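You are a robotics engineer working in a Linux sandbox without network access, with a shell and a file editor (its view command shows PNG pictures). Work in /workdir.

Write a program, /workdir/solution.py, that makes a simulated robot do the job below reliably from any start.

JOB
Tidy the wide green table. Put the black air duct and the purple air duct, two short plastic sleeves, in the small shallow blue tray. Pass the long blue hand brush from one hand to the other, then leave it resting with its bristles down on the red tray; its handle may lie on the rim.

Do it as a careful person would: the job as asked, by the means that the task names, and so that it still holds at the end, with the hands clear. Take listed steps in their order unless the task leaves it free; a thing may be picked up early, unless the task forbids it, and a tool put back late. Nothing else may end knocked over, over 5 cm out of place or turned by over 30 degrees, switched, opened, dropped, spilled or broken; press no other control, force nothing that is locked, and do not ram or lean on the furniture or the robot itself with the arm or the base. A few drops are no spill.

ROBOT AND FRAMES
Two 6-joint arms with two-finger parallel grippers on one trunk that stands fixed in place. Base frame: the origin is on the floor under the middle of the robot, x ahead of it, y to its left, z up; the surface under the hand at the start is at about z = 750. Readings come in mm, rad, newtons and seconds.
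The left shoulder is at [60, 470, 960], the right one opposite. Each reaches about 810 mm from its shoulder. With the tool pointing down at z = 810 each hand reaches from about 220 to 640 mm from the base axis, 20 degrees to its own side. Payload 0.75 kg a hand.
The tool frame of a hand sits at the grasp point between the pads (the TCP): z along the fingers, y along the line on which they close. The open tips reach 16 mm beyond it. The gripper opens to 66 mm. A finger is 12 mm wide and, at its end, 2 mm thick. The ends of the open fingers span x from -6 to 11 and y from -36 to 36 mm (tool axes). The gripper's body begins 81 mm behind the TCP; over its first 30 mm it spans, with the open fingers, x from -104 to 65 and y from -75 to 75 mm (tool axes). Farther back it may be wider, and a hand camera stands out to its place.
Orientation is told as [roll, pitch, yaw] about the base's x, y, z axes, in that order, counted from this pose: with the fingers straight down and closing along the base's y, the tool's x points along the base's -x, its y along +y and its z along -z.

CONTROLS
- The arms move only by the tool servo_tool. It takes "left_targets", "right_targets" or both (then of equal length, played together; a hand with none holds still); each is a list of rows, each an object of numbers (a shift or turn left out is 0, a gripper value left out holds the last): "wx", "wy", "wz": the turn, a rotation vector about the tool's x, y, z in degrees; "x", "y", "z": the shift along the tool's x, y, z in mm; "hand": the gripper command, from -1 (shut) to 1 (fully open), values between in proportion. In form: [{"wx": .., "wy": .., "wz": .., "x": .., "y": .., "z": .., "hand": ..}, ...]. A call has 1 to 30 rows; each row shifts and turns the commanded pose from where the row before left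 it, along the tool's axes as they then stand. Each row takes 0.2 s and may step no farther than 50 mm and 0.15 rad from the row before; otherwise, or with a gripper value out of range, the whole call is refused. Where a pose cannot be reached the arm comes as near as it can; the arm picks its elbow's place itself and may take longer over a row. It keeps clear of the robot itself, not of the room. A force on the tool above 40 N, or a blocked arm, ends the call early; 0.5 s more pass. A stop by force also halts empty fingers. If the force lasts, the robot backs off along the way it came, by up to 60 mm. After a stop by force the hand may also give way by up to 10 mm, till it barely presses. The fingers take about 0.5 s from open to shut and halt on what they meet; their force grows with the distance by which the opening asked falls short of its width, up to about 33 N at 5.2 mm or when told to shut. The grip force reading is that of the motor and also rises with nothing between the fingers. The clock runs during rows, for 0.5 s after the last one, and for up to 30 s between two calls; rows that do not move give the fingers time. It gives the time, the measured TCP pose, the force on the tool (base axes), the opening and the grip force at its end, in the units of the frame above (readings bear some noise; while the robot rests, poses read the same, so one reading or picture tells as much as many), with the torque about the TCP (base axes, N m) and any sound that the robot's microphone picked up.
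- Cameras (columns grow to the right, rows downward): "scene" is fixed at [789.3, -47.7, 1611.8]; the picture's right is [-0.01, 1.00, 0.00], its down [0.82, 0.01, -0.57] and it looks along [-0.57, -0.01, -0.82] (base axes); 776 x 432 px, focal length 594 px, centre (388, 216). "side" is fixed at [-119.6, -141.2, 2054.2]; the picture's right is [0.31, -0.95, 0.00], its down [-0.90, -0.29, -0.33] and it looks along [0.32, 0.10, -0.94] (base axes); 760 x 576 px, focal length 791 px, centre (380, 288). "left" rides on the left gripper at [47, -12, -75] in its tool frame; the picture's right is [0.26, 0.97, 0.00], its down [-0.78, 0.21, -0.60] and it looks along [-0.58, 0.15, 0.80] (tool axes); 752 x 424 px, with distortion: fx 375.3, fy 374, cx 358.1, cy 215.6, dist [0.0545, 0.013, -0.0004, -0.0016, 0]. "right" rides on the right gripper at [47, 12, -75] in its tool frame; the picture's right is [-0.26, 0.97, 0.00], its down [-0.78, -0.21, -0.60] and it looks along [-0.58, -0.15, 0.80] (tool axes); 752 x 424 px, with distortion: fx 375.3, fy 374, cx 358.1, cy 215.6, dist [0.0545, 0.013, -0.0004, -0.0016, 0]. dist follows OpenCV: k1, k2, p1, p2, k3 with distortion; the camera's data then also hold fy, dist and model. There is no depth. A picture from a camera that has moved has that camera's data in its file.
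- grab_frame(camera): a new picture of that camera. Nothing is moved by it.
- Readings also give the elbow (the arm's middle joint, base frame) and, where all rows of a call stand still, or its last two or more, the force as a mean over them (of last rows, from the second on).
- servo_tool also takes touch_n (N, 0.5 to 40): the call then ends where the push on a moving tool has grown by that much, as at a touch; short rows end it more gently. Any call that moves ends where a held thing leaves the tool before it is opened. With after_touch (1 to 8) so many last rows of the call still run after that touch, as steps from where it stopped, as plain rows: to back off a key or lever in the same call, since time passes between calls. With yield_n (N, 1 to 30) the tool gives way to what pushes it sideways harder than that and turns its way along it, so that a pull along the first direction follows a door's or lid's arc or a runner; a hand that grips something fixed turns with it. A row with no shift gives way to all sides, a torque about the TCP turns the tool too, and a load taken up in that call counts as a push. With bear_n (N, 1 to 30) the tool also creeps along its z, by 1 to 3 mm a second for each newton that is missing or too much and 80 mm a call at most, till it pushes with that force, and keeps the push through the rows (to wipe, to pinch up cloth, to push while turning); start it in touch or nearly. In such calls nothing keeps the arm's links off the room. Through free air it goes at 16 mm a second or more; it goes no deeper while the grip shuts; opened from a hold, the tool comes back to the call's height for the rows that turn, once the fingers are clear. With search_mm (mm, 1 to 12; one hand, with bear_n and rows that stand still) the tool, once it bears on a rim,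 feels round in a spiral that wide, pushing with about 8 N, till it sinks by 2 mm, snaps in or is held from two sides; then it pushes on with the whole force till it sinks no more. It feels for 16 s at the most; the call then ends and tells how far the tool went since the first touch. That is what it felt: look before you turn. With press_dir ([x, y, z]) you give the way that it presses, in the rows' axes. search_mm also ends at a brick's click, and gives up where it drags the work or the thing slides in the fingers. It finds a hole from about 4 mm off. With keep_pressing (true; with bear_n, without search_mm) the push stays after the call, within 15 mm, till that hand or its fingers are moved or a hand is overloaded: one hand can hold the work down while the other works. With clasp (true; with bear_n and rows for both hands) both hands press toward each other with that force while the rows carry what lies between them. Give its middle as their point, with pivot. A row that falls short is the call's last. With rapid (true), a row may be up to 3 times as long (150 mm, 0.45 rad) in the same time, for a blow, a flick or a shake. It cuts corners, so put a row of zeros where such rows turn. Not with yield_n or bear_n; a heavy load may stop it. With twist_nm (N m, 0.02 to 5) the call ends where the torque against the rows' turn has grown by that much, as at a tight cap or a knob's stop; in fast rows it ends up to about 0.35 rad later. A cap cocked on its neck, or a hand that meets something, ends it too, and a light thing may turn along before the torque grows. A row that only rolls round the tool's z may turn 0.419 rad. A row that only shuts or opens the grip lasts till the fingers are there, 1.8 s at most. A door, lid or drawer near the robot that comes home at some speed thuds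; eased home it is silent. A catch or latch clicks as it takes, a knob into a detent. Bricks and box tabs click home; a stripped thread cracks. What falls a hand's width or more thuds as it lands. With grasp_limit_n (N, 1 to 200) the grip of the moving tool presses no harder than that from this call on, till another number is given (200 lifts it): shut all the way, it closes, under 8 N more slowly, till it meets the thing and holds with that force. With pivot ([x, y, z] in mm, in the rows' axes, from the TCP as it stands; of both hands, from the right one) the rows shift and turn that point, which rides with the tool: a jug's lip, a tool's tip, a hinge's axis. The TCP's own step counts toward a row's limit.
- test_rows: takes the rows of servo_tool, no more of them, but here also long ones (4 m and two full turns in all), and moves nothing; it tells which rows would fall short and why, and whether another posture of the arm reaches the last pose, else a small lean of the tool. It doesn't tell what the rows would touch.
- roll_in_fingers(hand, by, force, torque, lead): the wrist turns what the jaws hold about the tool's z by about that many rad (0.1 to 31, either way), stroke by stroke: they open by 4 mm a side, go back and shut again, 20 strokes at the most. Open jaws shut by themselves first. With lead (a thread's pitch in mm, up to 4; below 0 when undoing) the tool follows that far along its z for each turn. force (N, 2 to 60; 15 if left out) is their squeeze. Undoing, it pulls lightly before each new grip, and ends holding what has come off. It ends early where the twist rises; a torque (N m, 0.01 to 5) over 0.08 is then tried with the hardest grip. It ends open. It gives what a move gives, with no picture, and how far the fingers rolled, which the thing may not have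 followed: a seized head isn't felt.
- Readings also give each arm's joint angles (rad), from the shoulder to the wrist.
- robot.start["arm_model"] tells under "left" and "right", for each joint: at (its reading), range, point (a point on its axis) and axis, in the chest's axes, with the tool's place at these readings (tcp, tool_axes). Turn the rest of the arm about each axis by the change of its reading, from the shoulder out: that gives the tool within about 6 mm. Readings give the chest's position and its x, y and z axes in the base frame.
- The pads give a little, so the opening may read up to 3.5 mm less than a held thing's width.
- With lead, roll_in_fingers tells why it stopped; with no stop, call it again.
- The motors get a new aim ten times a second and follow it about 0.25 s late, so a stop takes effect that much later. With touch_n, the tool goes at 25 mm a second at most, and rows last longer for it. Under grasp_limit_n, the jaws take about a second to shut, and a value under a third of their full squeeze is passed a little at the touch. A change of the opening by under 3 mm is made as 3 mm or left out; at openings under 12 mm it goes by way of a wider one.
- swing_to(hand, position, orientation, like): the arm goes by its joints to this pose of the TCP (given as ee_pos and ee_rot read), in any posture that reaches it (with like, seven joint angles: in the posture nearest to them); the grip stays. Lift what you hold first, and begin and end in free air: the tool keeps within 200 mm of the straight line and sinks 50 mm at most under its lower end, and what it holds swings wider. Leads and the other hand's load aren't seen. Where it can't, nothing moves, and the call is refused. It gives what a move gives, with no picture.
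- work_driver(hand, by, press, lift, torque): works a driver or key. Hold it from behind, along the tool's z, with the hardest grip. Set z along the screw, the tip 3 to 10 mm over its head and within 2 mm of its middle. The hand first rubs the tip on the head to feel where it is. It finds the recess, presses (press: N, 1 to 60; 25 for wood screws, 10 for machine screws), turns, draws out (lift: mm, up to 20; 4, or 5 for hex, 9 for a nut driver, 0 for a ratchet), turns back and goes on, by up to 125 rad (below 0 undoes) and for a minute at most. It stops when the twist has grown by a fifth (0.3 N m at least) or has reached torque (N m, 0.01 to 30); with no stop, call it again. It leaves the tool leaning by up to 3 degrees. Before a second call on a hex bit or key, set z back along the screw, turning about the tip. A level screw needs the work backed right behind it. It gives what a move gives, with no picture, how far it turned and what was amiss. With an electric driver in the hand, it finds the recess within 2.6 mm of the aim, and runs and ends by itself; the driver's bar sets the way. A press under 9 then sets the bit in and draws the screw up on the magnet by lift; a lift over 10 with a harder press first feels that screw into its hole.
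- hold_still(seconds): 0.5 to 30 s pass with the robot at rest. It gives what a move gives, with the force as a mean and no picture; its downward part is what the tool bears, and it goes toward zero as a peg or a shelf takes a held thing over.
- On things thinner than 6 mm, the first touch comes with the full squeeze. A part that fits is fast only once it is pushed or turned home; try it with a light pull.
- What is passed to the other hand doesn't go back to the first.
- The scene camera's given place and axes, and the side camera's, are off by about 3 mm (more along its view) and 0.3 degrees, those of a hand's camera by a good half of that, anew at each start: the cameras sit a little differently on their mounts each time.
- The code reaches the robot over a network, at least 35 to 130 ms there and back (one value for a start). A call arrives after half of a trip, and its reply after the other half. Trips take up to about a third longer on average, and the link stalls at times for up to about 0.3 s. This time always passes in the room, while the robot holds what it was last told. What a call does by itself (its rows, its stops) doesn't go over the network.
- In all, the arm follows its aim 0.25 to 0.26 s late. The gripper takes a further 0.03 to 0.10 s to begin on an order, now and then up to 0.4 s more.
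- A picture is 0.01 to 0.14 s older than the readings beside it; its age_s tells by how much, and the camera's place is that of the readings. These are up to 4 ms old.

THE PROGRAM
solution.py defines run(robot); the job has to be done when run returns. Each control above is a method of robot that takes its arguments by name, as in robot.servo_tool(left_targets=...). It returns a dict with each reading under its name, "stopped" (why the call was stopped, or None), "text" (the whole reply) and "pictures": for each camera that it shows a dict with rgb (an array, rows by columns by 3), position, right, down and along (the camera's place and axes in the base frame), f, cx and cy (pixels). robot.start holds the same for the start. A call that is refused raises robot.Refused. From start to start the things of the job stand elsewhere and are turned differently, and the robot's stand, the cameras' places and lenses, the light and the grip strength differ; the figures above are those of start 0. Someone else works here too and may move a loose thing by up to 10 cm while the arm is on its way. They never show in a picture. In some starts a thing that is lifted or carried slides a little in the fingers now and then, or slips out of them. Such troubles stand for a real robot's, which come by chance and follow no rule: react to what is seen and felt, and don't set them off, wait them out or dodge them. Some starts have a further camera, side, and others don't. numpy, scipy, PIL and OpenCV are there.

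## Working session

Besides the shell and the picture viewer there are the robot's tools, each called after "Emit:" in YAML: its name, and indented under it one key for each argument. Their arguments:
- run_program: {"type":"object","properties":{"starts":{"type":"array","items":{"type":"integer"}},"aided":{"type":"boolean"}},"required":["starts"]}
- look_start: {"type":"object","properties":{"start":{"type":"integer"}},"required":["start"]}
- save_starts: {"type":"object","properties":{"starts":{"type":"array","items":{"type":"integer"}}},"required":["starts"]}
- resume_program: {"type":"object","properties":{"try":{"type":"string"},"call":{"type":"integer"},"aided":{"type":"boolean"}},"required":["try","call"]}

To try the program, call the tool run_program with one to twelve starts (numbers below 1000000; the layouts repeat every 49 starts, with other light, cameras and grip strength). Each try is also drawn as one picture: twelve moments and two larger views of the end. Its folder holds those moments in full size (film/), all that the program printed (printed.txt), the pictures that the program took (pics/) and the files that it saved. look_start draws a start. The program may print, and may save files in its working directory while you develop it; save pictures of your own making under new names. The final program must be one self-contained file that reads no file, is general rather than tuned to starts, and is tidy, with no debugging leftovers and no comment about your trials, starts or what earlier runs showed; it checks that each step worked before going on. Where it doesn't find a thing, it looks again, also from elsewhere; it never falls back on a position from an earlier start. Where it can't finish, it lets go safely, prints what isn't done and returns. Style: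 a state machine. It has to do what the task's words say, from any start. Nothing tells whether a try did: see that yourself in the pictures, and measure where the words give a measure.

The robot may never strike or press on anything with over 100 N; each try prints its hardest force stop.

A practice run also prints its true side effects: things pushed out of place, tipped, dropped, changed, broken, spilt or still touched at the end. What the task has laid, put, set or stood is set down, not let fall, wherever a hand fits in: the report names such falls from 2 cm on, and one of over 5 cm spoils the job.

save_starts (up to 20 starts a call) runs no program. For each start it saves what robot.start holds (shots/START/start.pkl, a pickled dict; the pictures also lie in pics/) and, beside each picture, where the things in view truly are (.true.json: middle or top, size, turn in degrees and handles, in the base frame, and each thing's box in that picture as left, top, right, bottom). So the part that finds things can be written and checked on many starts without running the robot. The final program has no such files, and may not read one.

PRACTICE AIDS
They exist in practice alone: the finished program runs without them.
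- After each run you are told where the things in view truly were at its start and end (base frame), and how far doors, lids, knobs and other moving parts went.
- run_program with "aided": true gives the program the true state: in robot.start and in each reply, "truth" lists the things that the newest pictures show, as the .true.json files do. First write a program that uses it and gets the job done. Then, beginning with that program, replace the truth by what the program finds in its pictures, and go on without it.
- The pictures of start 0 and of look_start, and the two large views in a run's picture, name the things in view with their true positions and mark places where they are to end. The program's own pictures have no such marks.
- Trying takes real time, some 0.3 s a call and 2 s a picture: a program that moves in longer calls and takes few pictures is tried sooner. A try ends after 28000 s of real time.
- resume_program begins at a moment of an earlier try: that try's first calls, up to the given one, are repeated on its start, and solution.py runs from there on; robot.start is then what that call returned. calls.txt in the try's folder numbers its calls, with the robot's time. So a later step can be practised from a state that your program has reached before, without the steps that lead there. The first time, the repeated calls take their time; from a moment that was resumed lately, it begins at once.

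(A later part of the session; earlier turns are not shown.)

Emit:
run_program:
  starts: [803,1204,1254,1304,1354,1405,1455,1505,1555,1605,1656,1707]
  aided: true

```text
start 803: the program ran to its end; ended at 142 s after 114 calls; force stops 0; side effects: none; picture: runs/022_start803/film.png
truly, at the start (base frame, mm): air duct middle [347.0, 0.0, 763.0], turned 102.0 degrees; blue tray middle [386.0, 233.0, 764.0], turned 179.0 degrees; air duct middle [454.0, -5.0, 763.0], turned -6.0 degrees; hand brush middle [275.0, -262.0, 789.0], turned -87.0 degrees; red reject tray middle [425.0, -250.0, 785.0], turned -90.0 degrees; trim ring middle [550.0, -359.0, 816.0], turned -90.0 degrees; air duct middle [550.0, -356.0, 799.0], turned -90.0 degrees; impeller middle [550.0, -356.0, 797.0], turned -90.0 degrees; fan power button middle [526.0, 145.0, 773.0], slid to -0.0 (shut 0.0, open 2.0); fan housing middle [539.0, -120.0, 774.0], turned -95.0 degrees; fan housing middle [545.0, 140.0, 774.0], turned -90.0 degrees; battery cell middle [545.0, 97.0, 768.0], turned -90.0 degrees; fan power button middle [531.0, -406.0, 773.0], slid to -0.0 (shut 0.0, open 2.0); hand fan middle [550.0, -411.0, 774.0], turned -90.0 degrees; impeller middle [605.0, -210.0, 757.0], turned -90.0 degrees; trim ring middle [645.0, -358.0, 816.0], turned -90.0 degrees
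truly, at the end (base frame, mm): air duct middle [354.0, 233.0, 767.0], turned 40.0 degrees; blue tray middle [386.0, 233.0, 764.0], turned 179.0 degrees; air duct middle [418.0, 228.0, 767.0], turned -39.0 degrees; hand brush middle [426.0, -207.0, 803.0], turned -90.0 degrees; red reject tray middle [425.0, -250.0, 785.0], turned -90.0 degrees; trim ring middle [550.0, -359.0, 816.0], turned -90.0 degrees; air duct middle [550.0, -356.0, 799.0], turned -90.0 degrees; impeller middle [550.0, -356.0, 797.0], turned -90.0 degrees; fan power button middle [531.0, -406.0, 773.0], slid to -0.0 (shut 0.0, open 2.0); handle cover middle [550.0, -447.0, 781.0], turned -90.0 degrees; hand fan middle [550.0, -411.0, 774.0], turned -90.0 degrees; handle cover middle [548.0, 286.0, 760.0], turned -6.0 degrees; handle cover middle [554.0, 288.0, 757.0], turned 7.0 degrees; handle cover middle [548.0, 288.0, 751.0], turned 4.0 degrees; handle cover middle [551.0, 286.0, 754.0], turned -3.0 degrees; trim ring middle [645.0, -358.0, 816.0], turned -90.0 degrees
truly, parts that move: fan power button slides from 0 (shut) to 2 (open) mm: -0 at the start, -0 to -0 on the way, -0 at the end; motor shaft turns from 0 (shut) to 360 (open) degrees: 0 at the start, 0 to 0 on the way, 0 at the end; cell spring slides from 0 (shut) to 3 (open) mm: 1.3 at the start, -0 to 1.3 on the way, -0 at the end
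surv insp appr pick stow veri appr pick stow veri appr pick pres(l55r43Nr-15) take lay(r-56f10F) veri chec
The job is done.

start 1204: the program ran to its end; ended at 147 s after 125 calls; force stops 0; side effects: none; picture: runs/022_start1204/film.png
truly, at the start (base frame, mm): air duct middle [395.0, 77.0, 763.0], turned -73.0 degrees; blue tray middle [355.0, 215.0, 764.0], turned 170.0 degrees; air duct middle [472.0, -23.0, 763.0], turned -151.0 degrees; hand brush middle [308.0, -177.0, 789.0], turned 94.0 degrees; red reject tray middle [475.0, -200.0, 785.0], turned -90.0 degrees; fan power button middle [576.0, 195.0, 773.0], slid to -0.0 (shut 0.0, open 2.0); fan housing middle [595.0, 190.0, 774.0], turned -90.0 degrees; battery cell middle [595.0, 147.0, 768.0], turned -90.0 degrees; trim ring middle [600.0, -309.0, 816.0], turned -90.0 degrees; air duct middle [600.0, -306.0, 799.0], turned -90.0 degrees; impeller middle [600.0, -306.0, 797.0], turned -90.0 degrees; motor lead middle [624.0, 261.0, 789.0]; cell spring middle [583.0, -146.0, 764.0], slid to -0.0 (shut 0.0, open 3.0); fan power button middle [581.0, -356.0, 773.0], slid to -0.0 (shut 0.0, open 2.0); fan housing middle [589.0, -70.0, 774.0], turned -95.0 degrees; handle cover middle [598.0, 336.0, 760.0], turned -6.0 degrees
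truly, at the end (base frame, mm): air duct middle [387.0, 210.0, 767.0], turned -85.0 degrees; blue tray middle [356.0, 214.0, 764.0], turned 171.0 degrees; air duct middle [323.0, 221.0, 767.0], turned 154.0 degrees; hand brush middle [475.0, -245.0, 803.0], turned 91.0 degrees; red reject tray middle [475.0, -200.0, 785.0], turned -90.0 degrees; fan power button middle [581.0, -356.0, 773.0], slid to -0.0 (shut 0.0, open 2.0); trim ring middle [600.0, -309.0, 816.0], turned -90.0 degrees; handle cover middle [600.0, -397.0, 781.0], turned -90.0 degrees; air duct middle [600.0, -306.0, 799.0], turned -90.0 degrees; impeller middle [600.0, -306.0, 797.0], turned -90.0 degrees; hand fan middle [600.0, -361.0, 774.0], turned -90.0 degrees; handle cover middle [598.0, 336.0, 760.0], turned -6.0 degrees; handle cover middle [598.0, 338.0, 751.0], turned 4.0 degrees; handle cover middle [604.0, 338.0, 757.0], turned 7.0 degrees; fan housing middle [595.0, 190.0, 774.0], turned -90.0 degrees; fan power button middle [675.0, -356.0, 773.0], slid to -0.0 (shut 0.0, open 2.0)
truly, parts that move: fan power button slides from 0 (shut) to 2 (open) mm: -0 at the start, -0 to -0 on the way, -0 at the end; cell spring slides from 0 (shut) to 3 (open) mm: -0 at the start, -0 to 1.3 on the way, -0 at the end; motor shaft turns from 0 (shut) to 360 (open) degrees: 0 at the start, 0 to 0 on the way, 0 at the end
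surv insp appr pick appr pick stow veri appr pick stow veri appr pick pres(l-77f40F) take lay(r6r22F) veri chec
The job is done.

start 1254: the program ran to its end; ended at 152 s after 117 calls; force stops 0; side effects: none; picture: runs/022_start1254/film.png
truly, at the start (base frame, mm): air duct middle [240.0, 163.0, 763.0], turned 5.0 degrees; blue tray middle [287.0, 308.0, 764.0], turned -13.0 degrees; air duct middle [420.0, 90.0, 763.0], turned 94.0 degrees; hand brush middle [218.0, -36.0, 789.0], turned -80.0 degrees; red reject tray middle [375.0, -200.0, 785.0], turned -90.0 degrees; fan power button middle [470.0, -64.0, 773.0], slid to -0.0 (shut 0.0, open 2.0); fan housing middle [489.0, -70.0, 774.0], turned -95.0 degrees; cell spring middle [483.0, -146.0, 764.0], slid to -0.0 (shut 0.0, open 3.0); motor lead middle [523.0, 261.0, 789.0]; handle cover middle [498.0, 336.0, 760.0], turned -6.0 degrees; fan housing middle [495.0, 191.0, 774.0], turned -90.0 degrees; handle cover middle [504.0, 338.0, 757.0], turned 7.0 degrees; handle cover middle [501.0, 336.0, 754.0], turned -3.0 degrees; handle cover middle [498.0, 338.0, 751.0], turned 4.0 degrees; impeller middle [572.0, 255.0, 789.0], turned -90.0 degrees; battery cell middle [495.0, 147.0, 768.0], turned -90.0 degrees
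truly, at the end (base frame, mm): air duct middle [319.0, 299.0, 767.0], turned 93.0 degrees; blue tray middle [287.0, 308.0, 764.0], turned -13.0 degrees; air duct middle [254.0, 316.0, 767.0], turned 19.0 degrees; hand brush middle [344.0, -155.0, 803.0], turned -81.0 degrees; red reject tray middle [375.0, -200.0, 785.0], turned -90.0 degrees; trim ring middle [500.0, -308.0, 816.0], turned -90.0 degrees; fan power button middle [481.0, -356.0, 773.0], slid to -0.0 (shut 0.0, open 2.0); handle cover middle [500.0, -397.0, 781.0], turned -90.0 degrees; air duct middle [500.0, -306.0, 799.0], turned -90.0 degrees; impeller middle [500.0, -306.0, 797.0], turned -90.0 degrees; hand fan middle [500.0, -360.0, 774.0], turned -90.0 degrees; motor core middle [500.0, -303.0, 772.0], turned -90.0 degrees; handle cover middle [498.0, 336.0, 760.0], turned -6.0 degrees; handle cover middle [504.0, 338.0, 757.0], turned 7.0 degrees; handle cover middle [501.0, 336.0, 754.0], turned -3.0 degrees; handle cover middle [498.0, 338.0, 751.0], turned 4.0 degrees
truly, parts that move: fan power button slides from 0 (shut) to 2 (open) mm: -0 at the start, -0 to -0 on the way, -0 at the end; cell spring slides from 0 (shut) to 3 (open) mm: -0 at the start, -0 to -0 on the way, -0 at the end; motor shaft turns from 0 (shut) to 360 (open) degrees: 0 at the start, 0 to 0 on the way, 0 at the end
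surv insp appr pick stow veri appr pick stow veri appr pick pres(r-96f10F) take lay(l49r38N) veri chec
The job is done.

start 1304: the program ran to its end; ended at 154 s after 120 calls; force stops 0; side effects: none; picture: runs/022_start1304/film.png
truly, at the start (base frame, mm): air duct middle [434.0, 122.0, 763.0], turned 36.0 degrees; blue tray middle [457.0, 232.0, 764.0], turned -168.0 degrees; air duct middle [476.0, 4.0, 763.0], turned 1.0 degrees; hand brush middle [316.0, -95.0, 789.0], turned -77.0 degrees; red reject tray middle [475.0, -200.0, 785.0], turned -90.0 degrees; fan power button middle [576.0, 195.0, 773.0], slid to -0.0 (shut 0.0, open 2.0); battery cell middle [595.0, 147.0, 768.0], turned -90.0 degrees; fan housing middle [595.0, 190.0, 774.0], turned -90.0 degrees; fan power button middle [570.0, -65.0, 773.0], slid to -0.0 (shut 0.0, open 2.0); cell spring middle [583.0, -146.0, 764.0], slid to -0.0 (shut 0.0, open 3.0); fan housing middle [589.0, -70.0, 774.0], turned -95.0 degrees; motor lead middle [624.0, 261.0, 789.0]; trim ring middle [600.0, -309.0, 816.0], turned -90.0 degrees; air duct middle [600.0, -306.0, 799.0], turned -90.0 degrees; impeller middle [600.0, -306.0, 797.0], turned -90.0 degrees; air duct middle [670.0, 150.0, 763.0], turned -90.0 degrees
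truly, at the end (base frame, mm): air duct middle [490.0, 238.0, 767.0], turned 32.0 degrees; blue tray middle [458.0, 232.0, 764.0], turned -168.0 degrees; air duct middle [425.0, 225.0, 767.0], turned -47.0 degrees; hand brush middle [479.0, -162.0, 802.0], turned -90.0 degrees; red reject tray middle [475.0, -200.0, 785.0], turned -90.0 degrees; fan power button middle [581.0, -356.0, 773.0], slid to -0.0 (shut 0.0, open 2.0); trim ring middle [600.0, -309.0, 816.0], turned -90.0 degrees; handle cover middle [600.0, -397.0, 781.0], turned -90.0 degrees; air duct middle [600.0, -306.0, 799.0], turned -90.0 degrees; impeller middle [600.0, -306.0, 797.0], turned -90.0 degrees; hand fan middle [600.0, -361.0, 774.0], turned -90.0 degrees; handle cover middle [598.0, 336.0, 760.0], turned -6.0 degrees; handle cover middle [604.0, 338.0, 757.0], turned 7.0 degrees; fan housing middle [595.0, 190.0, 774.0], turned -90.0 degrees; fan power button middle [675.0, -356.0, 773.0], slid to -0.0 (shut 0.0, open 2.0); trim ring middle [695.0, -308.0, 816.0], turned -90.0 degrees
truly, parts that move: fan power button slides from 0 (shut) to 2 (open) mm: -0 at the start, -0 to -0 on the way, -0 at the end; cell spring slides from 0 (shut) to 3 (open) mm: -0 at the start, -0 to 1.3 on the way, -0 at the end; motor shaft turns from 0 (shut) to 360 (open) degrees: 0 at the start, 0 to 0 on the way, 0 at the end
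surv insp appr pick stow veri appr pick stow veri appr pick pres(l6r22F) take lay(r-77f40F) veri chec
The job is done.

start 1354: the program ran to its end; ended at 237 s after 143 calls; force stops 0; side effects: none; picture: runs/022_start1354/film.png
truly, at the start (base frame, mm): air duct middle [235.0, 83.0, 763.0], turned -101.0 degrees; blue tray middle [291.0, 233.0, 764.0], turned -159.0 degrees; air duct middle [362.0, -30.0, 763.0], turned -88.0 degrees; hand brush middle [230.0, -259.0, 789.0], turned -95.0 degrees; red reject tray middle [375.0, -250.0, 785.0], turned -90.0 degrees; trim ring middle [500.0, -358.0, 816.0], turned -90.0 degrees; air duct middle [500.0, -356.0, 799.0], turned -90.0 degrees; impeller middle [500.0, -356.0, 797.0], turned -90.0 degrees; trim ring middle [595.0, -358.0, 816.0], turned -90.0 degrees; motor core middle [500.0, -353.0, 772.0], turned -90.0 degrees; fan power button middle [481.0, -406.0, 773.0], slid to -0.0 (shut 0.0, open 2.0); hand fan middle [500.0, -411.0, 774.0], turned -90.0 degrees; air duct middle [595.0, -356.0, 799.0], turned -90.0 degrees; handle cover middle [500.0, -447.0, 781.0], turned -90.0 degrees; impeller middle [595.0, -356.0, 797.0], turned -90.0 degrees; fan power button middle [575.0, -406.0, 773.0], slid to -0.0 (shut 0.0, open 2.0)
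truly, at the end (base frame, mm): air duct middle [259.0, 222.0, 767.0], turned -125.0 degrees; blue tray middle [291.0, 233.0, 764.0], turned -159.0 degrees; air duct middle [322.0, 244.0, 767.0], turned 51.0 degrees; hand brush middle [348.0, -218.0, 802.0], turned -90.0 degrees; red reject tray middle [375.0, -249.0, 785.0], turned -90.0 degrees; trim ring middle [500.0, -358.0, 816.0], turned -90.0 degrees; air duct middle [500.0, -356.0, 799.0], turned -90.0 degrees; impeller middle [500.0, -356.0, 797.0], turned -90.0 degrees; fan power button middle [481.0, -406.0, 773.0], slid to -0.0 (shut 0.0, open 2.0); handle cover middle [500.0, -447.0, 781.0], turned -90.0 degrees; hand fan middle [500.0, -411.0, 774.0], turned -90.0 degrees; motor core middle [500.0, -353.0, 772.0], turned -90.0 degrees; handle cover middle [498.0, 286.0, 760.0], turned -6.0 degrees; handle cover middle [504.0, 288.0, 757.0], turned 7.0 degrees; handle cover middle [498.0, 288.0, 751.0], turned 4.0 degrees; handle cover middle [501.0, 286.0, 754.0], turned -3.0 degrees
truly, parts that move: fan power button slides from 0 (shut) to 2 (open) mm: -0 at the start, -0 to -0 on the way, -0 at the end; motor shaft turns from 0 (shut) to 360 (open) degrees: 0 at the start, 0 to 0 on the way, 0 at the end; cell spring slides from 0 (shut) to 3 (open) mm: 1.3 at the start, -0 to 1.3 on the way, -0 at the end
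surv insp appr pick stow veri appr pick stow veri appr pick shif(r4r0N) appr pick pres(r-56f10F) take lay(l55r43N) veri chec
[118 207.3] SLID brush [3,-1,0] [0,13,-0]
The job is done.

start 1405: the program ran to its end; ended at 129 s after 115 calls; force stops 0; side effects: none; picture: runs/022_start1405/film.png
truly, at the start (base frame, mm): air duct middle [301.0, 75.0, 763.0], turned -102.0 degrees; blue tray middle [408.0, 174.0, 764.0], turned -84.0 degrees; air duct middle [429.0, 10.0, 763.0], turned -36.0 degrees; hand brush middle [310.0, -139.0, 789.0], turned -90.0 degrees; red reject tray middle [425.0, -200.0, 785.0], turned -90.0 degrees; fan power button middle [526.0, 195.0, 773.0], slid to -0.0 (shut 0.0, open 2.0); battery cell middle [545.0, 147.0, 768.0], turned -90.0 degrees; cell spring middle [545.0, 113.0, 763.0], slid to 1.3 (shut 0.0, open 3.0); fan housing middle [545.0, 190.0, 774.0], turned -90.0 degrees; motor lead middle [574.0, 261.0, 789.0]; fan housing middle [539.0, -70.0, 774.0], turned -95.0 degrees; air duct middle [620.0, 150.0, 763.0], turned -90.0 degrees; motor shaft middle [622.0, -5.0, 780.0], turned to 0.0 degrees (shut 0.0, open 360.0); impeller middle [622.0, 255.0, 789.0], turned -90.0 degrees; handle cover middle [548.0, 336.0, 760.0], turned -6.0 degrees; trim ring middle [550.0, -309.0, 816.0], turned -90.0 degrees
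truly, at the end (base frame, mm): air duct middle [413.0, 141.0, 767.0], turned -66.0 degrees; blue tray middle [409.0, 173.0, 764.0], turned -84.0 degrees; air duct middle [404.0, 208.0, 767.0], turned 43.0 degrees; hand brush middle [424.0, -149.0, 803.0], turned -88.0 degrees; red reject tray middle [425.0, -200.0, 785.0], turned -90.0 degrees; trim ring middle [550.0, -309.0, 816.0], turned -90.0 degrees; fan power button middle [531.0, -356.0, 773.0], slid to -0.0 (shut 0.0, open 2.0); handle cover middle [550.0, -397.0, 781.0], turned -90.0 degrees; air duct middle [550.0, -306.0, 799.0], turned -90.0 degrees; impeller middle [550.0, -306.0, 797.0], turned -90.0 degrees; hand fan middle [550.0, -361.0, 774.0], turned -90.0 degrees; handle cover middle [548.0, 336.0, 760.0], turned -6.0 degrees; handle cover middle [554.0, 338.0, 757.0], turned 7.0 degrees; handle cover middle [548.0, 338.0, 751.0], turned 4.0 degrees; fan power button middle [625.0, -356.0, 773.0], slid to -0.0 (shut 0.0, open 2.0); trim ring middle [645.0, -308.0, 816.0], turned -90.0 degrees
truly, parts that move: fan power button slides from 0 (shut) to 2 (open) mm: -0 at the start, -0 to -0 on the way, -0 at the end; cell spring slides from 0 (shut) to 3 (open) mm: 1.3 at the start, -0 to 1.3 on the way, -0 at the end; motor shaft turns from 0 (shut) to 360 (open) degrees: 0 at the start, 0 to 0 on the way, 0 at the end
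surv insp appr pick stow veri appr pick stow veri appr pick pres(l41r30Nr-15) take lay(r-56f30F) veri chec
The job is done.

start 1455: the program ran to its end; ended at 230 s after 96 calls; force stops 0; side effects: none; picture: runs/022_start1455/film.png
truly, at the start (base frame, mm): air duct middle [219.0, 107.0, 763.0], turned -118.0 degrees; blue tray middle [322.0, 248.0, 764.0], turned 158.0 degrees; air duct middle [352.0, 104.0, 763.0], turned -76.0 degrees; hand brush middle [246.0, -156.0, 789.0], turned -85.0 degrees; red reject tray middle [375.0, -200.0, 785.0], turned -90.0 degrees; fan power button middle [470.0, -65.0, 773.0], slid to -0.0 (shut 0.0, open 2.0); fan housing middle [489.0, -70.0, 774.0], turned -95.0 degrees; trim ring middle [500.0, -308.0, 816.0], turned -90.0 degrees; air duct middle [500.0, -306.0, 799.0], turned -90.0 degrees; impeller middle [500.0, -306.0, 797.0], turned -90.0 degrees; impeller middle [555.0, -160.0, 757.0], turned -90.0 degrees; fan power button middle [476.0, 195.0, 773.0], slid to -0.0 (shut 0.0, open 2.0); motor shaft middle [572.0, -5.0, 780.0], turned to 0.0 degrees (shut 0.0, open 360.0); fan housing middle [495.0, 190.0, 774.0], turned -90.0 degrees; battery cell middle [495.0, 147.0, 768.0], turned -90.0 degrees; air duct middle [592.0, -85.0, 763.0], turned -90.0 degrees
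truly, at the end (base frame, mm): air duct middle [358.0, 223.0, 767.0], turned 89.0 degrees; blue tray middle [327.0, 241.0, 764.0], turned 159.0 degrees; air duct middle [298.0, 252.0, 767.0], turned -157.0 degrees; hand brush middle [216.0, -161.0, 768.0], turned -94.0 degrees; red reject tray middle [375.0, -200.0, 785.0], turned -90.0 degrees; trim ring middle [500.0, -308.0, 816.0], turned -90.0 degrees; fan power button middle [481.0, -356.0, 773.0], slid to -0.0 (shut 0.0, open 2.0); handle cover middle [500.0, -397.0, 781.0], turned -90.0 degrees; air duct middle [500.0, -306.0, 799.0], turned -90.0 degrees; impeller middle [500.0, -306.0, 797.0], turned -90.0 degrees; hand fan middle [500.0, -361.0, 774.0], turned -90.0 degrees; handle cover middle [498.0, 336.0, 760.0], turned -6.0 degrees; motor core middle [500.0, -303.0, 772.0], turned -90.0 degrees; handle cover middle [504.0, 338.0, 757.0], turned 7.0 degrees; handle cover middle [501.0, 336.0, 754.0], turned -3.0 degrees; handle cover middle [498.0, 338.0, 751.0], turned 4.0 degrees
truly, parts that move: fan power button slides from 0 (shut) to 2 (open) mm: -0 at the start, -0 to -0 on the way, -0 at the end; motor shaft turns from 0 (shut) to 360 (open) degrees: 0 at the start, 0 to 0 on the way, 0 at the end; cell spring slides from 0 (shut) to 3 (open) mm: 1.3 at the start, 1.3 to 1.3 on the way, 1.3 at the end
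surv insp appr pick appr pick stow veri appr pick stow veri appr surv appr sear stud appr sear stud appr chec
[ 42  60.2] TRAY blue tray [5,-6,0]
Not done: brush

start 1505: the program ran to its end; ended at 138 s after 121 calls; force stops 0; side effects: none; picture: runs/022_start1505/film.png
truly, at the start (base frame, mm): air duct middle [243.0, 242.0, 763.0], turned 97.0 degrees; blue tray middle [366.0, 197.0, 764.0], turned 108.0 degrees; air duct middle [337.0, 10.0, 763.0], turned -165.0 degrees; hand brush middle [230.0, -68.0, 789.0], turned -91.0 degrees; red reject tray middle [375.0, -200.0, 785.0], turned -90.0 degrees; fan power button middle [476.0, 195.0, 773.0], slid to -0.0 (shut 0.0, open 2.0); battery cell middle [495.0, 147.0, 768.0], turned -90.0 degrees; fan housing middle [495.0, 190.0, 774.0], turned -90.0 degrees; fan power button middle [470.0, -65.0, 773.0], slid to -0.0 (shut 0.0, open 2.0); motor lead middle [524.0, 261.0, 789.0]; fan housing middle [489.0, -70.0, 774.0], turned -95.0 degrees; cell spring middle [483.0, -146.0, 764.0], slid to -0.0 (shut 0.0, open 3.0); impeller middle [572.0, 255.0, 789.0], turned -90.0 degrees; air duct middle [570.0, 150.0, 763.0], turned -90.0 degrees; handle cover middle [498.0, 336.0, 760.0], turned -6.0 degrees; motor core middle [572.0, 255.0, 764.0], turned -90.0 degrees
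truly, at the end (base frame, mm): air duct middle [355.0, 229.0, 767.0], turned 117.0 degrees; blue tray middle [366.0, 197.0, 764.0], turned 108.0 degrees; air duct middle [377.0, 166.0, 767.0], turned -131.0 degrees; hand brush middle [375.0, -153.0, 803.0], turned -90.0 degrees; red reject tray middle [375.0, -200.0, 785.0], turned -90.0 degrees; trim ring middle [500.0, -308.0, 816.0], turned -90.0 degrees; fan power button middle [481.0, -356.0, 773.0], slid to -0.0 (shut 0.0, open 2.0); handle cover middle [500.0, -397.0, 781.0], turned -90.0 degrees; air duct middle [500.0, -306.0, 799.0], turned -90.0 degrees; impeller middle [500.0, -306.0, 797.0], turned -90.0 degrees; hand fan middle [500.0, -361.0, 774.0], turned -90.0 degrees; motor core middle [500.0, -303.0, 772.0], turned -90.0 degrees; handle cover middle [498.0, 336.0, 760.0], turned -6.0 degrees; handle cover middle [504.0, 338.0, 757.0], turned 7.0 degrees; handle cover middle [501.0, 336.0, 754.0], turned -3.0 degrees; handle cover middle [498.0, 338.0, 751.0], turned 4.0 degrees
truly, parts that move: fan power button slides from 0 (shut) to 2 (open) mm: -0 at the start, -0 to -0 on the way, -0 at the end; cell spring slides from 0 (shut) to 3 (open) mm: -0 at the start, -0 to 1.3 on the way, -0 at the end; motor shaft turns from 0 (shut) to 360 (open) degrees: 0 at the start, 0 to 0 on the way, 0 at the end
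surv insp appr pick appr pick stow veri appr pick stow veri appr pick pres(l6r11F) take lay(r-77f40F) veri chec
The job is done.

start 1555: the program ran to its end; ended at 144 s after 120 calls; force stops 0; side effects: none; picture: runs/022_start1555/film.png
truly, at the start (base frame, mm): air duct middle [283.0, 81.0, 763.0], turned -11.0 degrees; blue tray middle [355.0, 307.0, 764.0], turned -98.0 degrees; air duct middle [370.0, 174.0, 763.0], turned -94.0 degrees; hand brush middle [242.0, -170.0, 789.0], turned -86.0 degrees; red reject tray middle [375.0, -200.0, 785.0], turned -90.0 degrees; fan power button middle [470.0, -64.0, 773.0], slid to -0.0 (shut 0.0, open 2.0); fan housing middle [489.0, -70.0, 774.0], turned -95.0 degrees; fan power button middle [476.0, 195.0, 773.0], slid to -0.0 (shut 0.0, open 2.0); trim ring middle [500.0, -308.0, 816.0], turned -90.0 degrees; air duct middle [500.0, -306.0, 799.0], turned -90.0 degrees; fan housing middle [495.0, 191.0, 774.0], turned -90.0 degrees; battery cell middle [495.0, 147.0, 768.0], turned -90.0 degrees; impeller middle [500.0, -306.0, 797.0], turned -90.0 degrees; motor lead middle [523.0, 261.0, 789.0]; impeller middle [555.0, -160.0, 757.0], turned -90.0 degrees; motor shaft middle [572.0, -5.0, 780.0], turned to 0.0 degrees (shut 0.0, open 360.0)
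truly, at the end (base frame, mm): air duct middle [351.0, 274.0, 767.0], turned 12.0 degrees; blue tray middle [356.0, 308.0, 764.0], turned -98.0 degrees; air duct middle [358.0, 341.0, 767.0], turned -11.0 degrees; hand brush middle [393.0, -233.0, 801.0], turned 106.0 degrees; red reject tray middle [375.0, -200.0, 785.0], turned -90.0 degrees; trim ring middle [500.0, -308.0, 816.0], turned -90.0 degrees; fan power button middle [481.0, -356.0, 773.0], slid to -0.0 (shut 0.0, open 2.0); handle cover middle [500.0, -397.0, 781.0], turned -90.0 degrees; air duct middle [500.0, -306.0, 799.0], turned -90.0 degrees; impeller middle [500.0, -306.0, 797.0], turned -90.0 degrees; hand fan middle [500.0, -360.0, 774.0], turned -90.0 degrees; handle cover middle [498.0, 336.0, 760.0], turned -6.0 degrees; motor core middle [500.0, -303.0, 772.0], turned -90.0 degrees; handle cover middle [504.0, 338.0, 757.0], turned 7.0 degrees; handle cover middle [501.0, 336.0, 754.0], turned -3.0 degrees; fan power button middle [575.0, -356.0, 773.0], slid to -0.0 (shut 0.0, open 2.0)
truly, parts that move: fan power button slides from 0 (shut) to 2 (open) mm: -0 at the start, -0 to -0 on the way, -0 at the end; motor shaft turns from 0 (shut) to 360 (open) degrees: 0 at the start, 0 to 0 on the way, 0 at the end; cell spring slides from 0 (shut) to 3 (open) mm: 1.3 at the start, 1.3 to 1.3 on the way, 1.3 at the end
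surv insp appr pick stow veri appr pick stow veri appr pick pres(r6r0F) take lay(l-97f40F) veri chec
The job is done.

start 1605: the program ran to its end; ended at 118 s after 110 calls; force stops 0; side effects: none; picture: runs/022_start1605/film.png
truly, at the start (base frame, mm): air duct middle [308.0, 103.0, 763.0], turned 32.0 degrees; blue tray middle [338.0, 235.0, 764.0], turned 36.0 degrees; air duct middle [314.0, 22.0, 763.0], turned 166.0 degrees; hand brush middle [234.0, -175.0, 789.0], turned -98.0 degrees; red reject tray middle [375.0, -200.0, 785.0], turned -90.0 degrees; fan power button middle [476.0, 195.0, 773.0], slid to -0.0 (shut 0.0, open 2.0); fan housing middle [495.0, 190.0, 774.0], turned -90.0 degrees; battery cell middle [495.0, 147.0, 768.0], turned -90.0 degrees; trim ring middle [500.0, -308.0, 816.0], turned -90.0 degrees; cell spring middle [483.0, -146.0, 764.0], slid to -0.0 (shut 0.0, open 3.0); fan power button middle [470.0, -65.0, 773.0], slid to -0.0 (shut 0.0, open 2.0); air duct middle [500.0, -306.0, 799.0], turned -90.0 degrees; impeller middle [500.0, -306.0, 797.0], turned -90.0 degrees; fan housing middle [489.0, -70.0, 774.0], turned -95.0 degrees; impeller middle [572.0, 255.0, 789.0], turned -90.0 degrees; air duct middle [570.0, 150.0, 763.0], turned -90.0 degrees
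truly, at the end (base frame, mm): air duct middle [365.0, 254.0, 767.0], turned 69.0 degrees; blue tray middle [338.0, 235.0, 764.0], turned 36.0 degrees; air duct middle [311.0, 215.0, 767.0], turned 142.0 degrees; hand brush middle [375.0, -154.0, 803.0], turned -90.0 degrees; red reject tray middle [375.0, -200.0, 785.0], turned -90.0 degrees; trim ring middle [500.0, -308.0, 816.0], turned -90.0 degrees; fan power button middle [481.0, -356.0, 773.0], slid to -0.0 (shut 0.0, open 2.0); handle cover middle [500.0, -397.0, 781.0], turned -90.0 degrees; air duct middle [500.0, -306.0, 799.0], turned -90.0 degrees; impeller middle [500.0, -306.0, 797.0], turned -90.0 degrees; hand fan middle [500.0, -361.0, 774.0], turned -90.0 degrees; motor core middle [500.0, -303.0, 772.0], turned -90.0 degrees; handle cover middle [498.0, 336.0, 760.0], turned -6.0 degrees; handle cover middle [504.0, 338.0, 757.0], turned 7.0 degrees; handle cover middle [498.0, 338.0, 751.0], turned 4.0 degrees; fan power button middle [575.0, -356.0, 773.0], slid to -0.0 (shut 0.0, open 2.0)
truly, parts that move: fan power button slides from 0 (shut) to 2 (open) mm: -0 at the start, -0 to -0 on the way, -0 at the end; cell spring slides from 0 (shut) to 3 (open) mm: -0 at the start, -0 to 1.3 on the way, -0 at the end; motor shaft turns from 0 (shut) to 360 (open) degrees: 0 at the start, 0 to 0 on the way, 0 at the end
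surv insp appr pick stow veri appr pick stow veri appr pick pres(l49r38N) take lay(r-56f20F) veri chec
The job is done.

start 1656: the program ran to its end; ended at 128 s after 117 calls; force stops 0; side effects: none; picture: runs/022_start1656/film.png
truly, at the start (base frame, mm): air duct middle [256.0, 39.0, 763.0], turned -161.0 degrees; blue tray middle [300.0, 242.0, 764.0], turned -74.0 degrees; air duct middle [404.0, -10.0, 763.0], turned -18.0 degrees; hand brush middle [293.0, -190.0, 789.0], turned -92.0 degrees; red reject tray middle [425.0, -250.0, 785.0], turned -90.0 degrees; trim ring middle [550.0, -359.0, 816.0], turned -90.0 degrees; air duct middle [550.0, -356.0, 799.0], turned -90.0 degrees; impeller middle [550.0, -356.0, 797.0], turned -90.0 degrees; fan housing middle [539.0, -120.0, 774.0], turned -95.0 degrees; impeller middle [605.0, -210.0, 757.0], turned -90.0 degrees; hand fan middle [550.0, -411.0, 774.0], turned -90.0 degrees; trim ring middle [645.0, -358.0, 816.0], turned -90.0 degrees; handle cover middle [550.0, -447.0, 781.0], turned -90.0 degrees; air duct middle [645.0, -356.0, 799.0], turned -90.0 degrees; impeller middle [645.0, -356.0, 797.0], turned -90.0 degrees; fan power button middle [526.0, 145.0, 773.0], slid to -0.0 (shut 0.0, open 2.0)
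truly, at the end (base frame, mm): air duct middle [312.0, 202.0, 767.0], turned -175.0 degrees; blue tray middle [300.0, 241.0, 764.0], turned -74.0 degrees; air duct middle [291.0, 271.0, 767.0], turned -138.0 degrees; hand brush middle [425.0, -206.0, 803.0], turned -90.0 degrees; red reject tray middle [425.0, -250.0, 785.0], turned -90.0 degrees; trim ring middle [550.0, -359.0, 816.0], turned -90.0 degrees; air duct middle [550.0, -356.0, 799.0], turned -90.0 degrees; fan power button middle [531.0, -406.0, 773.0], slid to -0.0 (shut 0.0, open 2.0); impeller middle [550.0, -356.0, 797.0], turned -90.0 degrees; handle cover middle [550.0, -447.0, 781.0], turned -90.0 degrees; hand fan middle [550.0, -411.0, 774.0], turned -90.0 degrees; handle cover middle [548.0, 286.0, 760.0], turned -6.0 degrees; handle cover middle [554.0, 288.0, 757.0], turned 7.0 degrees; handle cover middle [548.0, 288.0, 751.0], turned 4.0 degrees; handle cover middle [551.0, 286.0, 754.0], turned -3.0 degrees; trim ring middle [645.0, -358.0, 816.0], turned -90.0 degrees
truly, parts that move: fan power button slides from 0 (shut) to 2 (open) mm: -0 at the start, -0 to -0 on the way, -0 at the end; motor shaft turns from 0 (shut) to 360 (open) degrees: 0 at the start, 0 to 0 on the way, 0 at the end; cell spring slides from 0 (shut) to 3 (open) mm: 1.3 at the start, 1.3 to 1.3 on the way, 1.3 at the end
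surv insp appr pick stow veri appr pick stow veri appr pick pres(l55r43N) take lay(r-56f10F) veri chec
The job is done.

start 1707: the program ran to its end; ended at 149 s after 137 calls; force stops 0; side effects: none; picture: runs/022_start1707/film.png
truly, at the start (base frame, mm): air duct middle [236.0, 244.0, 763.0], turned -6.0 degrees; blue tray middle [374.0, 357.0, 764.0], turned 83.0 degrees; air duct middle [380.0, 86.0, 763.0], turned -174.0 degrees; hand brush middle [217.0, -96.0, 789.0], turned -82.0 degrees; red reject tray middle [375.0, -150.0, 785.0], turned -90.0 degrees; fan power button middle [470.0, -14.0, 773.0], slid to -0.0 (shut 0.0, open 2.0); fan housing middle [489.0, -20.0, 774.0], turned -95.0 degrees; motor shaft middle [572.0, 45.0, 780.0], turned to 0.0 degrees (shut 0.0, open 360.0); trim ring middle [500.0, -258.0, 816.0], turned -90.0 degrees; impeller middle [555.0, -110.0, 757.0], turned -90.0 degrees; fan power button middle [476.0, 245.0, 773.0], slid to -0.0 (shut 0.0, open 2.0); air duct middle [500.0, -256.0, 799.0], turned -90.0 degrees; motor core middle [572.0, 45.0, 764.0], turned -90.0 degrees; impeller middle [500.0, -256.0, 797.0], turned -90.0 degrees; fan housing middle [495.0, 241.0, 774.0], turned -90.0 degrees; air duct middle [592.0, -35.0, 763.0], turned -90.0 degrees
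truly, at the end (base frame, mm): air duct middle [378.0, 389.0, 767.0], turned 82.0 degrees; blue tray middle [374.0, 357.0, 764.0], turned 83.0 degrees; air duct middle [370.0, 325.0, 767.0], turned -164.0 degrees; hand brush middle [387.0, -108.0, 802.0], turned -84.0 degrees; red reject tray middle [375.0, -150.0, 785.0], turned -90.0 degrees; handle cover middle [500.0, -347.0, 781.0], turned -90.0 degrees; fan power button middle [481.0, -306.0, 773.0], slid to -0.0 (shut 0.0, open 2.0); trim ring middle [500.0, -258.0, 816.0], turned -90.0 degrees; handle cover middle [498.0, 386.0, 760.0], turned -6.0 degrees; hand fan middle [500.0, -310.0, 774.0], turned -90.0 degrees; air duct middle [500.0, -256.0, 799.0], turned -90.0 degrees; impeller middle [500.0, -256.0, 797.0], turned -90.0 degrees; handle cover middle [504.0, 388.0, 757.0], turned 7.0 degrees; handle cover middle [501.0, 386.0, 754.0], turned -3.0 degrees; handle cover middle [498.0, 388.0, 751.0], turned 4.0 degrees; fan housing middle [495.0, 241.0, 774.0], turned -90.0 degrees
truly, parts that move: fan power button slides from 0 (shut) to 2 (open) mm: -0 at the start, -0 to -0 on the way, -0 at the end; motor shaft turns from 0 (shut) to 360 (open) degrees: 0 at the start, 0 to 0 on the way, 0 at the end; cell spring slides from 0 (shut) to 3 (open) mm: 1.3 at the start, -0 to 1.3 on the way, -0 at the end
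surv insp appr pick appr pick stow veri appr pick stow veri appr pick pres(l41r30Nr30) take lay(r-56f30F) veri chec
[ 85  95.4] SLID brush [-0,2,-3] [-0,10,0]
The job is done.
```

```bash
cd /workdir; cat runs/022_start1455/log.txt | cut -c1-200 | sed -n '30,200p' | grep -v lag
```

```text
[ 28  40.6] route left room 17 from [222,9,865] to [356,231,865] 44
[ 32  54.6] pic 14 scene rede[3,-2,0]132/147 blue[4,-3,-0]55/55 brue[33,-2,21]p-0r-0(p-16t90)109/115 pure[5,-2,-0]39/46
[ 32  54.6] pic 15 side rede[0,-4,0]158/160 blue[4,-2,-0]17/18 brue[31,-2,21]p-0r-0(p-16t90)143/152
[ 35  54.6] pic 16  l[355,232,824]sk[0,-2,-0][-1,1,-2] blue[5,-2,-0]23/23 blake[4,0,2]t2(4)21/26
[ 36  56.6] pic 17 scene rede[3,-2,0]131/148 blue[5,-2,-0]45/46 brue[26,-6,21]p-0r-0(p-16t90)28/95? pure[5,-2,-0]39/46
[ 36  56.6] pic 18 side rede[0,-4,0]159/160 blue[5,-1,-0]9/9? brue[30,-6,21]p-0r-0(p-16t90)0/164?
[ 39  56.6] pic 19  l[356,231,808]sk[0,-1,-0][-1,1,-2] blue[5,-2,-0]16/16 blake[5,3,1]t1(3)21/27
[ 42  60.2] TRAY blue tray [5,-6,0]
[ 43  62.7] == verify black duct left l40 open 56.1 65.9
[ 43  62.7] route left room 18 from [336,194,815] to [308,148,847] 2
[ 45  63.7] pic 20  l[307,153,841]sk[-3,3,-1][0,1,-2] blue[1,5,-0]72/72 blake[2,6,-0]22/29
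[ 45  63.7] == choose black duct left l40 open 56.1 65.9
[ 45  63.7] == approach purple duct left l40 open 56.1 65.9
[ 45  63.7] plans left:0.0 l0;
[ 45  63.7] route left room 36 from [307,153,841] to [347,118,873] 15
[ 47  68.5] pic 21  l[351,115,873]sk[2,0,-1][-1,0,-2] rede[4,-2,0]31/31 blue[4,4,-0]3/3? pure[3,-2,-0]39/40
[ 47  68.5] == pick purple duct left l0 open 56.1 65.9
[ 50  71.9] pic 22  l[356,100,815]sk[2,-0,-1][-1,-0,-2] rede[3,-1,0]18/18 blue[1,5,-0]0/0? pure[3,-2,-0]40/41
[ 55  75.7] pic 23  l[357,102,800]sk[2,-0,-1][-0,-0,-2] rede[3,-1,0]14/14 blue[3,5,-0]2/2? pure[3,-2,-0]40/42
[ 57  77.2] pic 24  l[355,104,773]sk[2,-1,-1][-1,-0,-2] rede[3,-1,0]1/1? blue[1,5,-0]0/0? pure[3,-1,-0]41/41
[ 59  80.2] == choose purple duct left l0 open 48.3 65.9
[ 59  80.2] == stow purple duct left l0 open 48.3 65.9
[ 59  80.2] route left room 14 from [357,102,805] to [298,258,826] 16
[ 61  85.5] pic 25 scene rede[7,-2,0]135/152 blue[1,6,-0]42/42 brue[27,-6,21]p-0r-0(p-16t90)28/94? blake[2,6,-0]1/7?
[ 61  85.5] pic 26 side rede[3,-3,0]158/160 blue[1,6,-0]7/7? brue[30,-6,21]p-0r-0(p-16t90)0/164?
[ 64  85.5] pic 27  l[300,263,824]sk[2,4,-1][-0,-0,-2] blue[1,5,-0]21/21 blake[2,5,-0]27/29 pure[1,5,0]t1(1)26/26
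[ 65  88.0] pic 28 scene rede[4,1,0]136/150 blue[1,5,-0]79/81 brue[26,-7,21]p-0r-0(p-16t90)31/95? blake[3,4,-0]21/29
[ 65  88.0] pic 29 side rede[1,2,0]157/160 blue[2,4,-0]27/27 brue[30,-6,21]p-0r-0(p-16t90)0/164?
[ 68  88.0] pic 30  l[299,256,813]sk[2,4,-1][-1,-1,-2] blue[1,4,-0]16/16 blake[2,5,-0]25/26 pure[1,4,-1]t1(1)27/27
[ 72  94.5] == verify purple duct left l0 open 57.1 65.9
[ 72  94.5] route left room 30 from [302,259,826] to [318,274,885] 2
[ 74  95.7] pic 31  l[319,276,887]sk[2,4,-1][-1,-0,-2] blue[1,4,-0]55/55 pure[1,3,-0]27/29 blake[2,5,-0]27/29
[ 74  95.7] == choose purple duct left l0 open 57.1 65.9
[ 74  95.7] == approach brush left l0 open 57.1 65.9
[ 74  95.7] plans left:9.9 49r38Nr15;
[ 74  95.7] plans right:inf None;
[ 74  95.7] route left room 36 from [319,276,887] to [247,-39,877] 9
[ 76 101.7] pic 32 suspect l[248,-37,872]sk[2,4,-1][-1,-0,-2] rede[2,1,0]108/110 brue[28,-6,21]p-0r-0(p-16t90)1/127?
[ 76 101.7] pic 33 scene rede[4,1,0]135/150 blue[1,5,-0]78/79 brue[26,-7,21]p-0r-0(p-16t90)30/94? pure[0,3,-0]3/16? blake[3,4,-0]21/29
[ 76 101.7] pic 34 side rede[1,2,0]158/160 blue[2,4,-0]24/26 brue[30,-6,21]p-0r-0(p-16t90)0/164?
[ 79 101.7] pic 35  l[249,-38,873]sk[3,3,0][-1,-1,-2] rede[2,1,0]108/110 brue[4,-33,21]p-0r-0(p-16t90)14/98?
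[ 79 101.7] == survey brush left 49r38Nr15 open 57.1 65.9
[ 79 101.7] pic 36 scene rede[2,1,0]135/150 blue[1,3,-0]89/92 pure[1,5,-0]30/32 blake[1,5,-0]15/29?
[ 79 101.7] pic 37 side rede[2,2,0]136/139 blue[2,4,-0]21/21
[ 81 101.7] == choose brush left 49r38Nr15 open 57.1 65.9
[ 81 101.7] == approach brush left 49r38Nr15 open 57.1 65.9
[ 81 101.7] plans left:inf None;
[ 81 101.7] plans right:inf None;
[ 81 101.7] plans left:inf None;
[ 81 101.7] plans right:inf None;
[ 81 101.7] == choose brush left None open 57.1 65.9
[ 81 101.7] == search brush left None open 57.1 65.9
[ 81 101.7] route left room 35 from [249,-38,873] to [340,400,980] 12
[ 82 134.2] pic 38 scene rede[2,2,0]136/150 blue[1,3,-0]90/92 pure[1,5,-0]29/32 blake[1,4,-0]14/30?
[ 82 134.2] pic 39 side rede[2,2,0]136/139 blue[2,4,-0]20/20
[ 84 134.2] == choose brush left None open 57.1 65.9
[ 84 134.2] == study brush left None open 57.1 65.9
[ 85 150.3] route right room 40 from [340,-398,982] to [207,-195,964] 7
[ 87 152.3] pic 40  r[208,-193,963]sk[-1,4,-1][2,1,-3] rede[2,1,0]57/58 brue[4,-53,-38]p-20r109(p-16t90)67/107
[ 87 152.3] == approach brush left None open 57.1 65.9
[ 87 152.3] plans left:inf None;
[ 87 152.3] plans right:inf None;
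[ 87 152.3] plans left:inf None;
[ 87 152.3] plans right:inf None;
[ 87 152.3] == choose brush left None open 57.1 65.9
[ 87 152.3] == search brush left None open 57.1 65.9
[ 87 152.3] route right room 40 from [208,-193,963] to [340,-400,980] 7
[ 88 184.3] pic 41 scene rede[3,2,0]135/151 blue[1,4,-0]86/92 pure[1,5,-0]31/32 blake[1,4,-0]17/29
[ 88 184.3] pic 42 side rede[2,2,0]157/160 blue[2,4,-0]88/88 pure[1,3,-0]24/25 blake[1,4,-0]22/25
[ 90 184.3] == choose brush left None open 57.1 65.9
[ 90 184.3] == study brush left None open 57.1 65.9
[ 91 196.2] route right room 40 from [342,-400,984] to [208,-195,965] 7
[ 93 198.2] pic 43  r[207,-195,967]sk[-1,4,-1][2,1,-3] rede[2,1,0]59/60 brue[6,43,-17]p-23r-105(p-16t90)68/83
[ 93 198.2] == approach brush left None open 57.1 65.9
[ 93 198.2] plans left:inf None;
[ 93 198.2] plans right:inf None;
[ 93 198.2] plans left:inf None;
[ 93 198.2] plans right:inf None;
[ 93 198.2] == choose brush left None open 57.1 65.9
[ 93 198.2] == check brush left None open 57.1 65.9
[ 93 198.2] route right room 40 from [207,-195,967] to [340,-400,980] 7
[ 94 229.7] pic 44 scene rede[3,2,0]132/147 blue[1,4,-0]85/92 pure[1,5,-0]30/32 blake[1,3,-0]18/29
[ 94 229.7] pic 45 side rede[2,2,0]157/160 blue[2,4,-0]88/88 pure[1,4,-0]24/25 blake[1,4,-0]22/25
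Not done: brush
```

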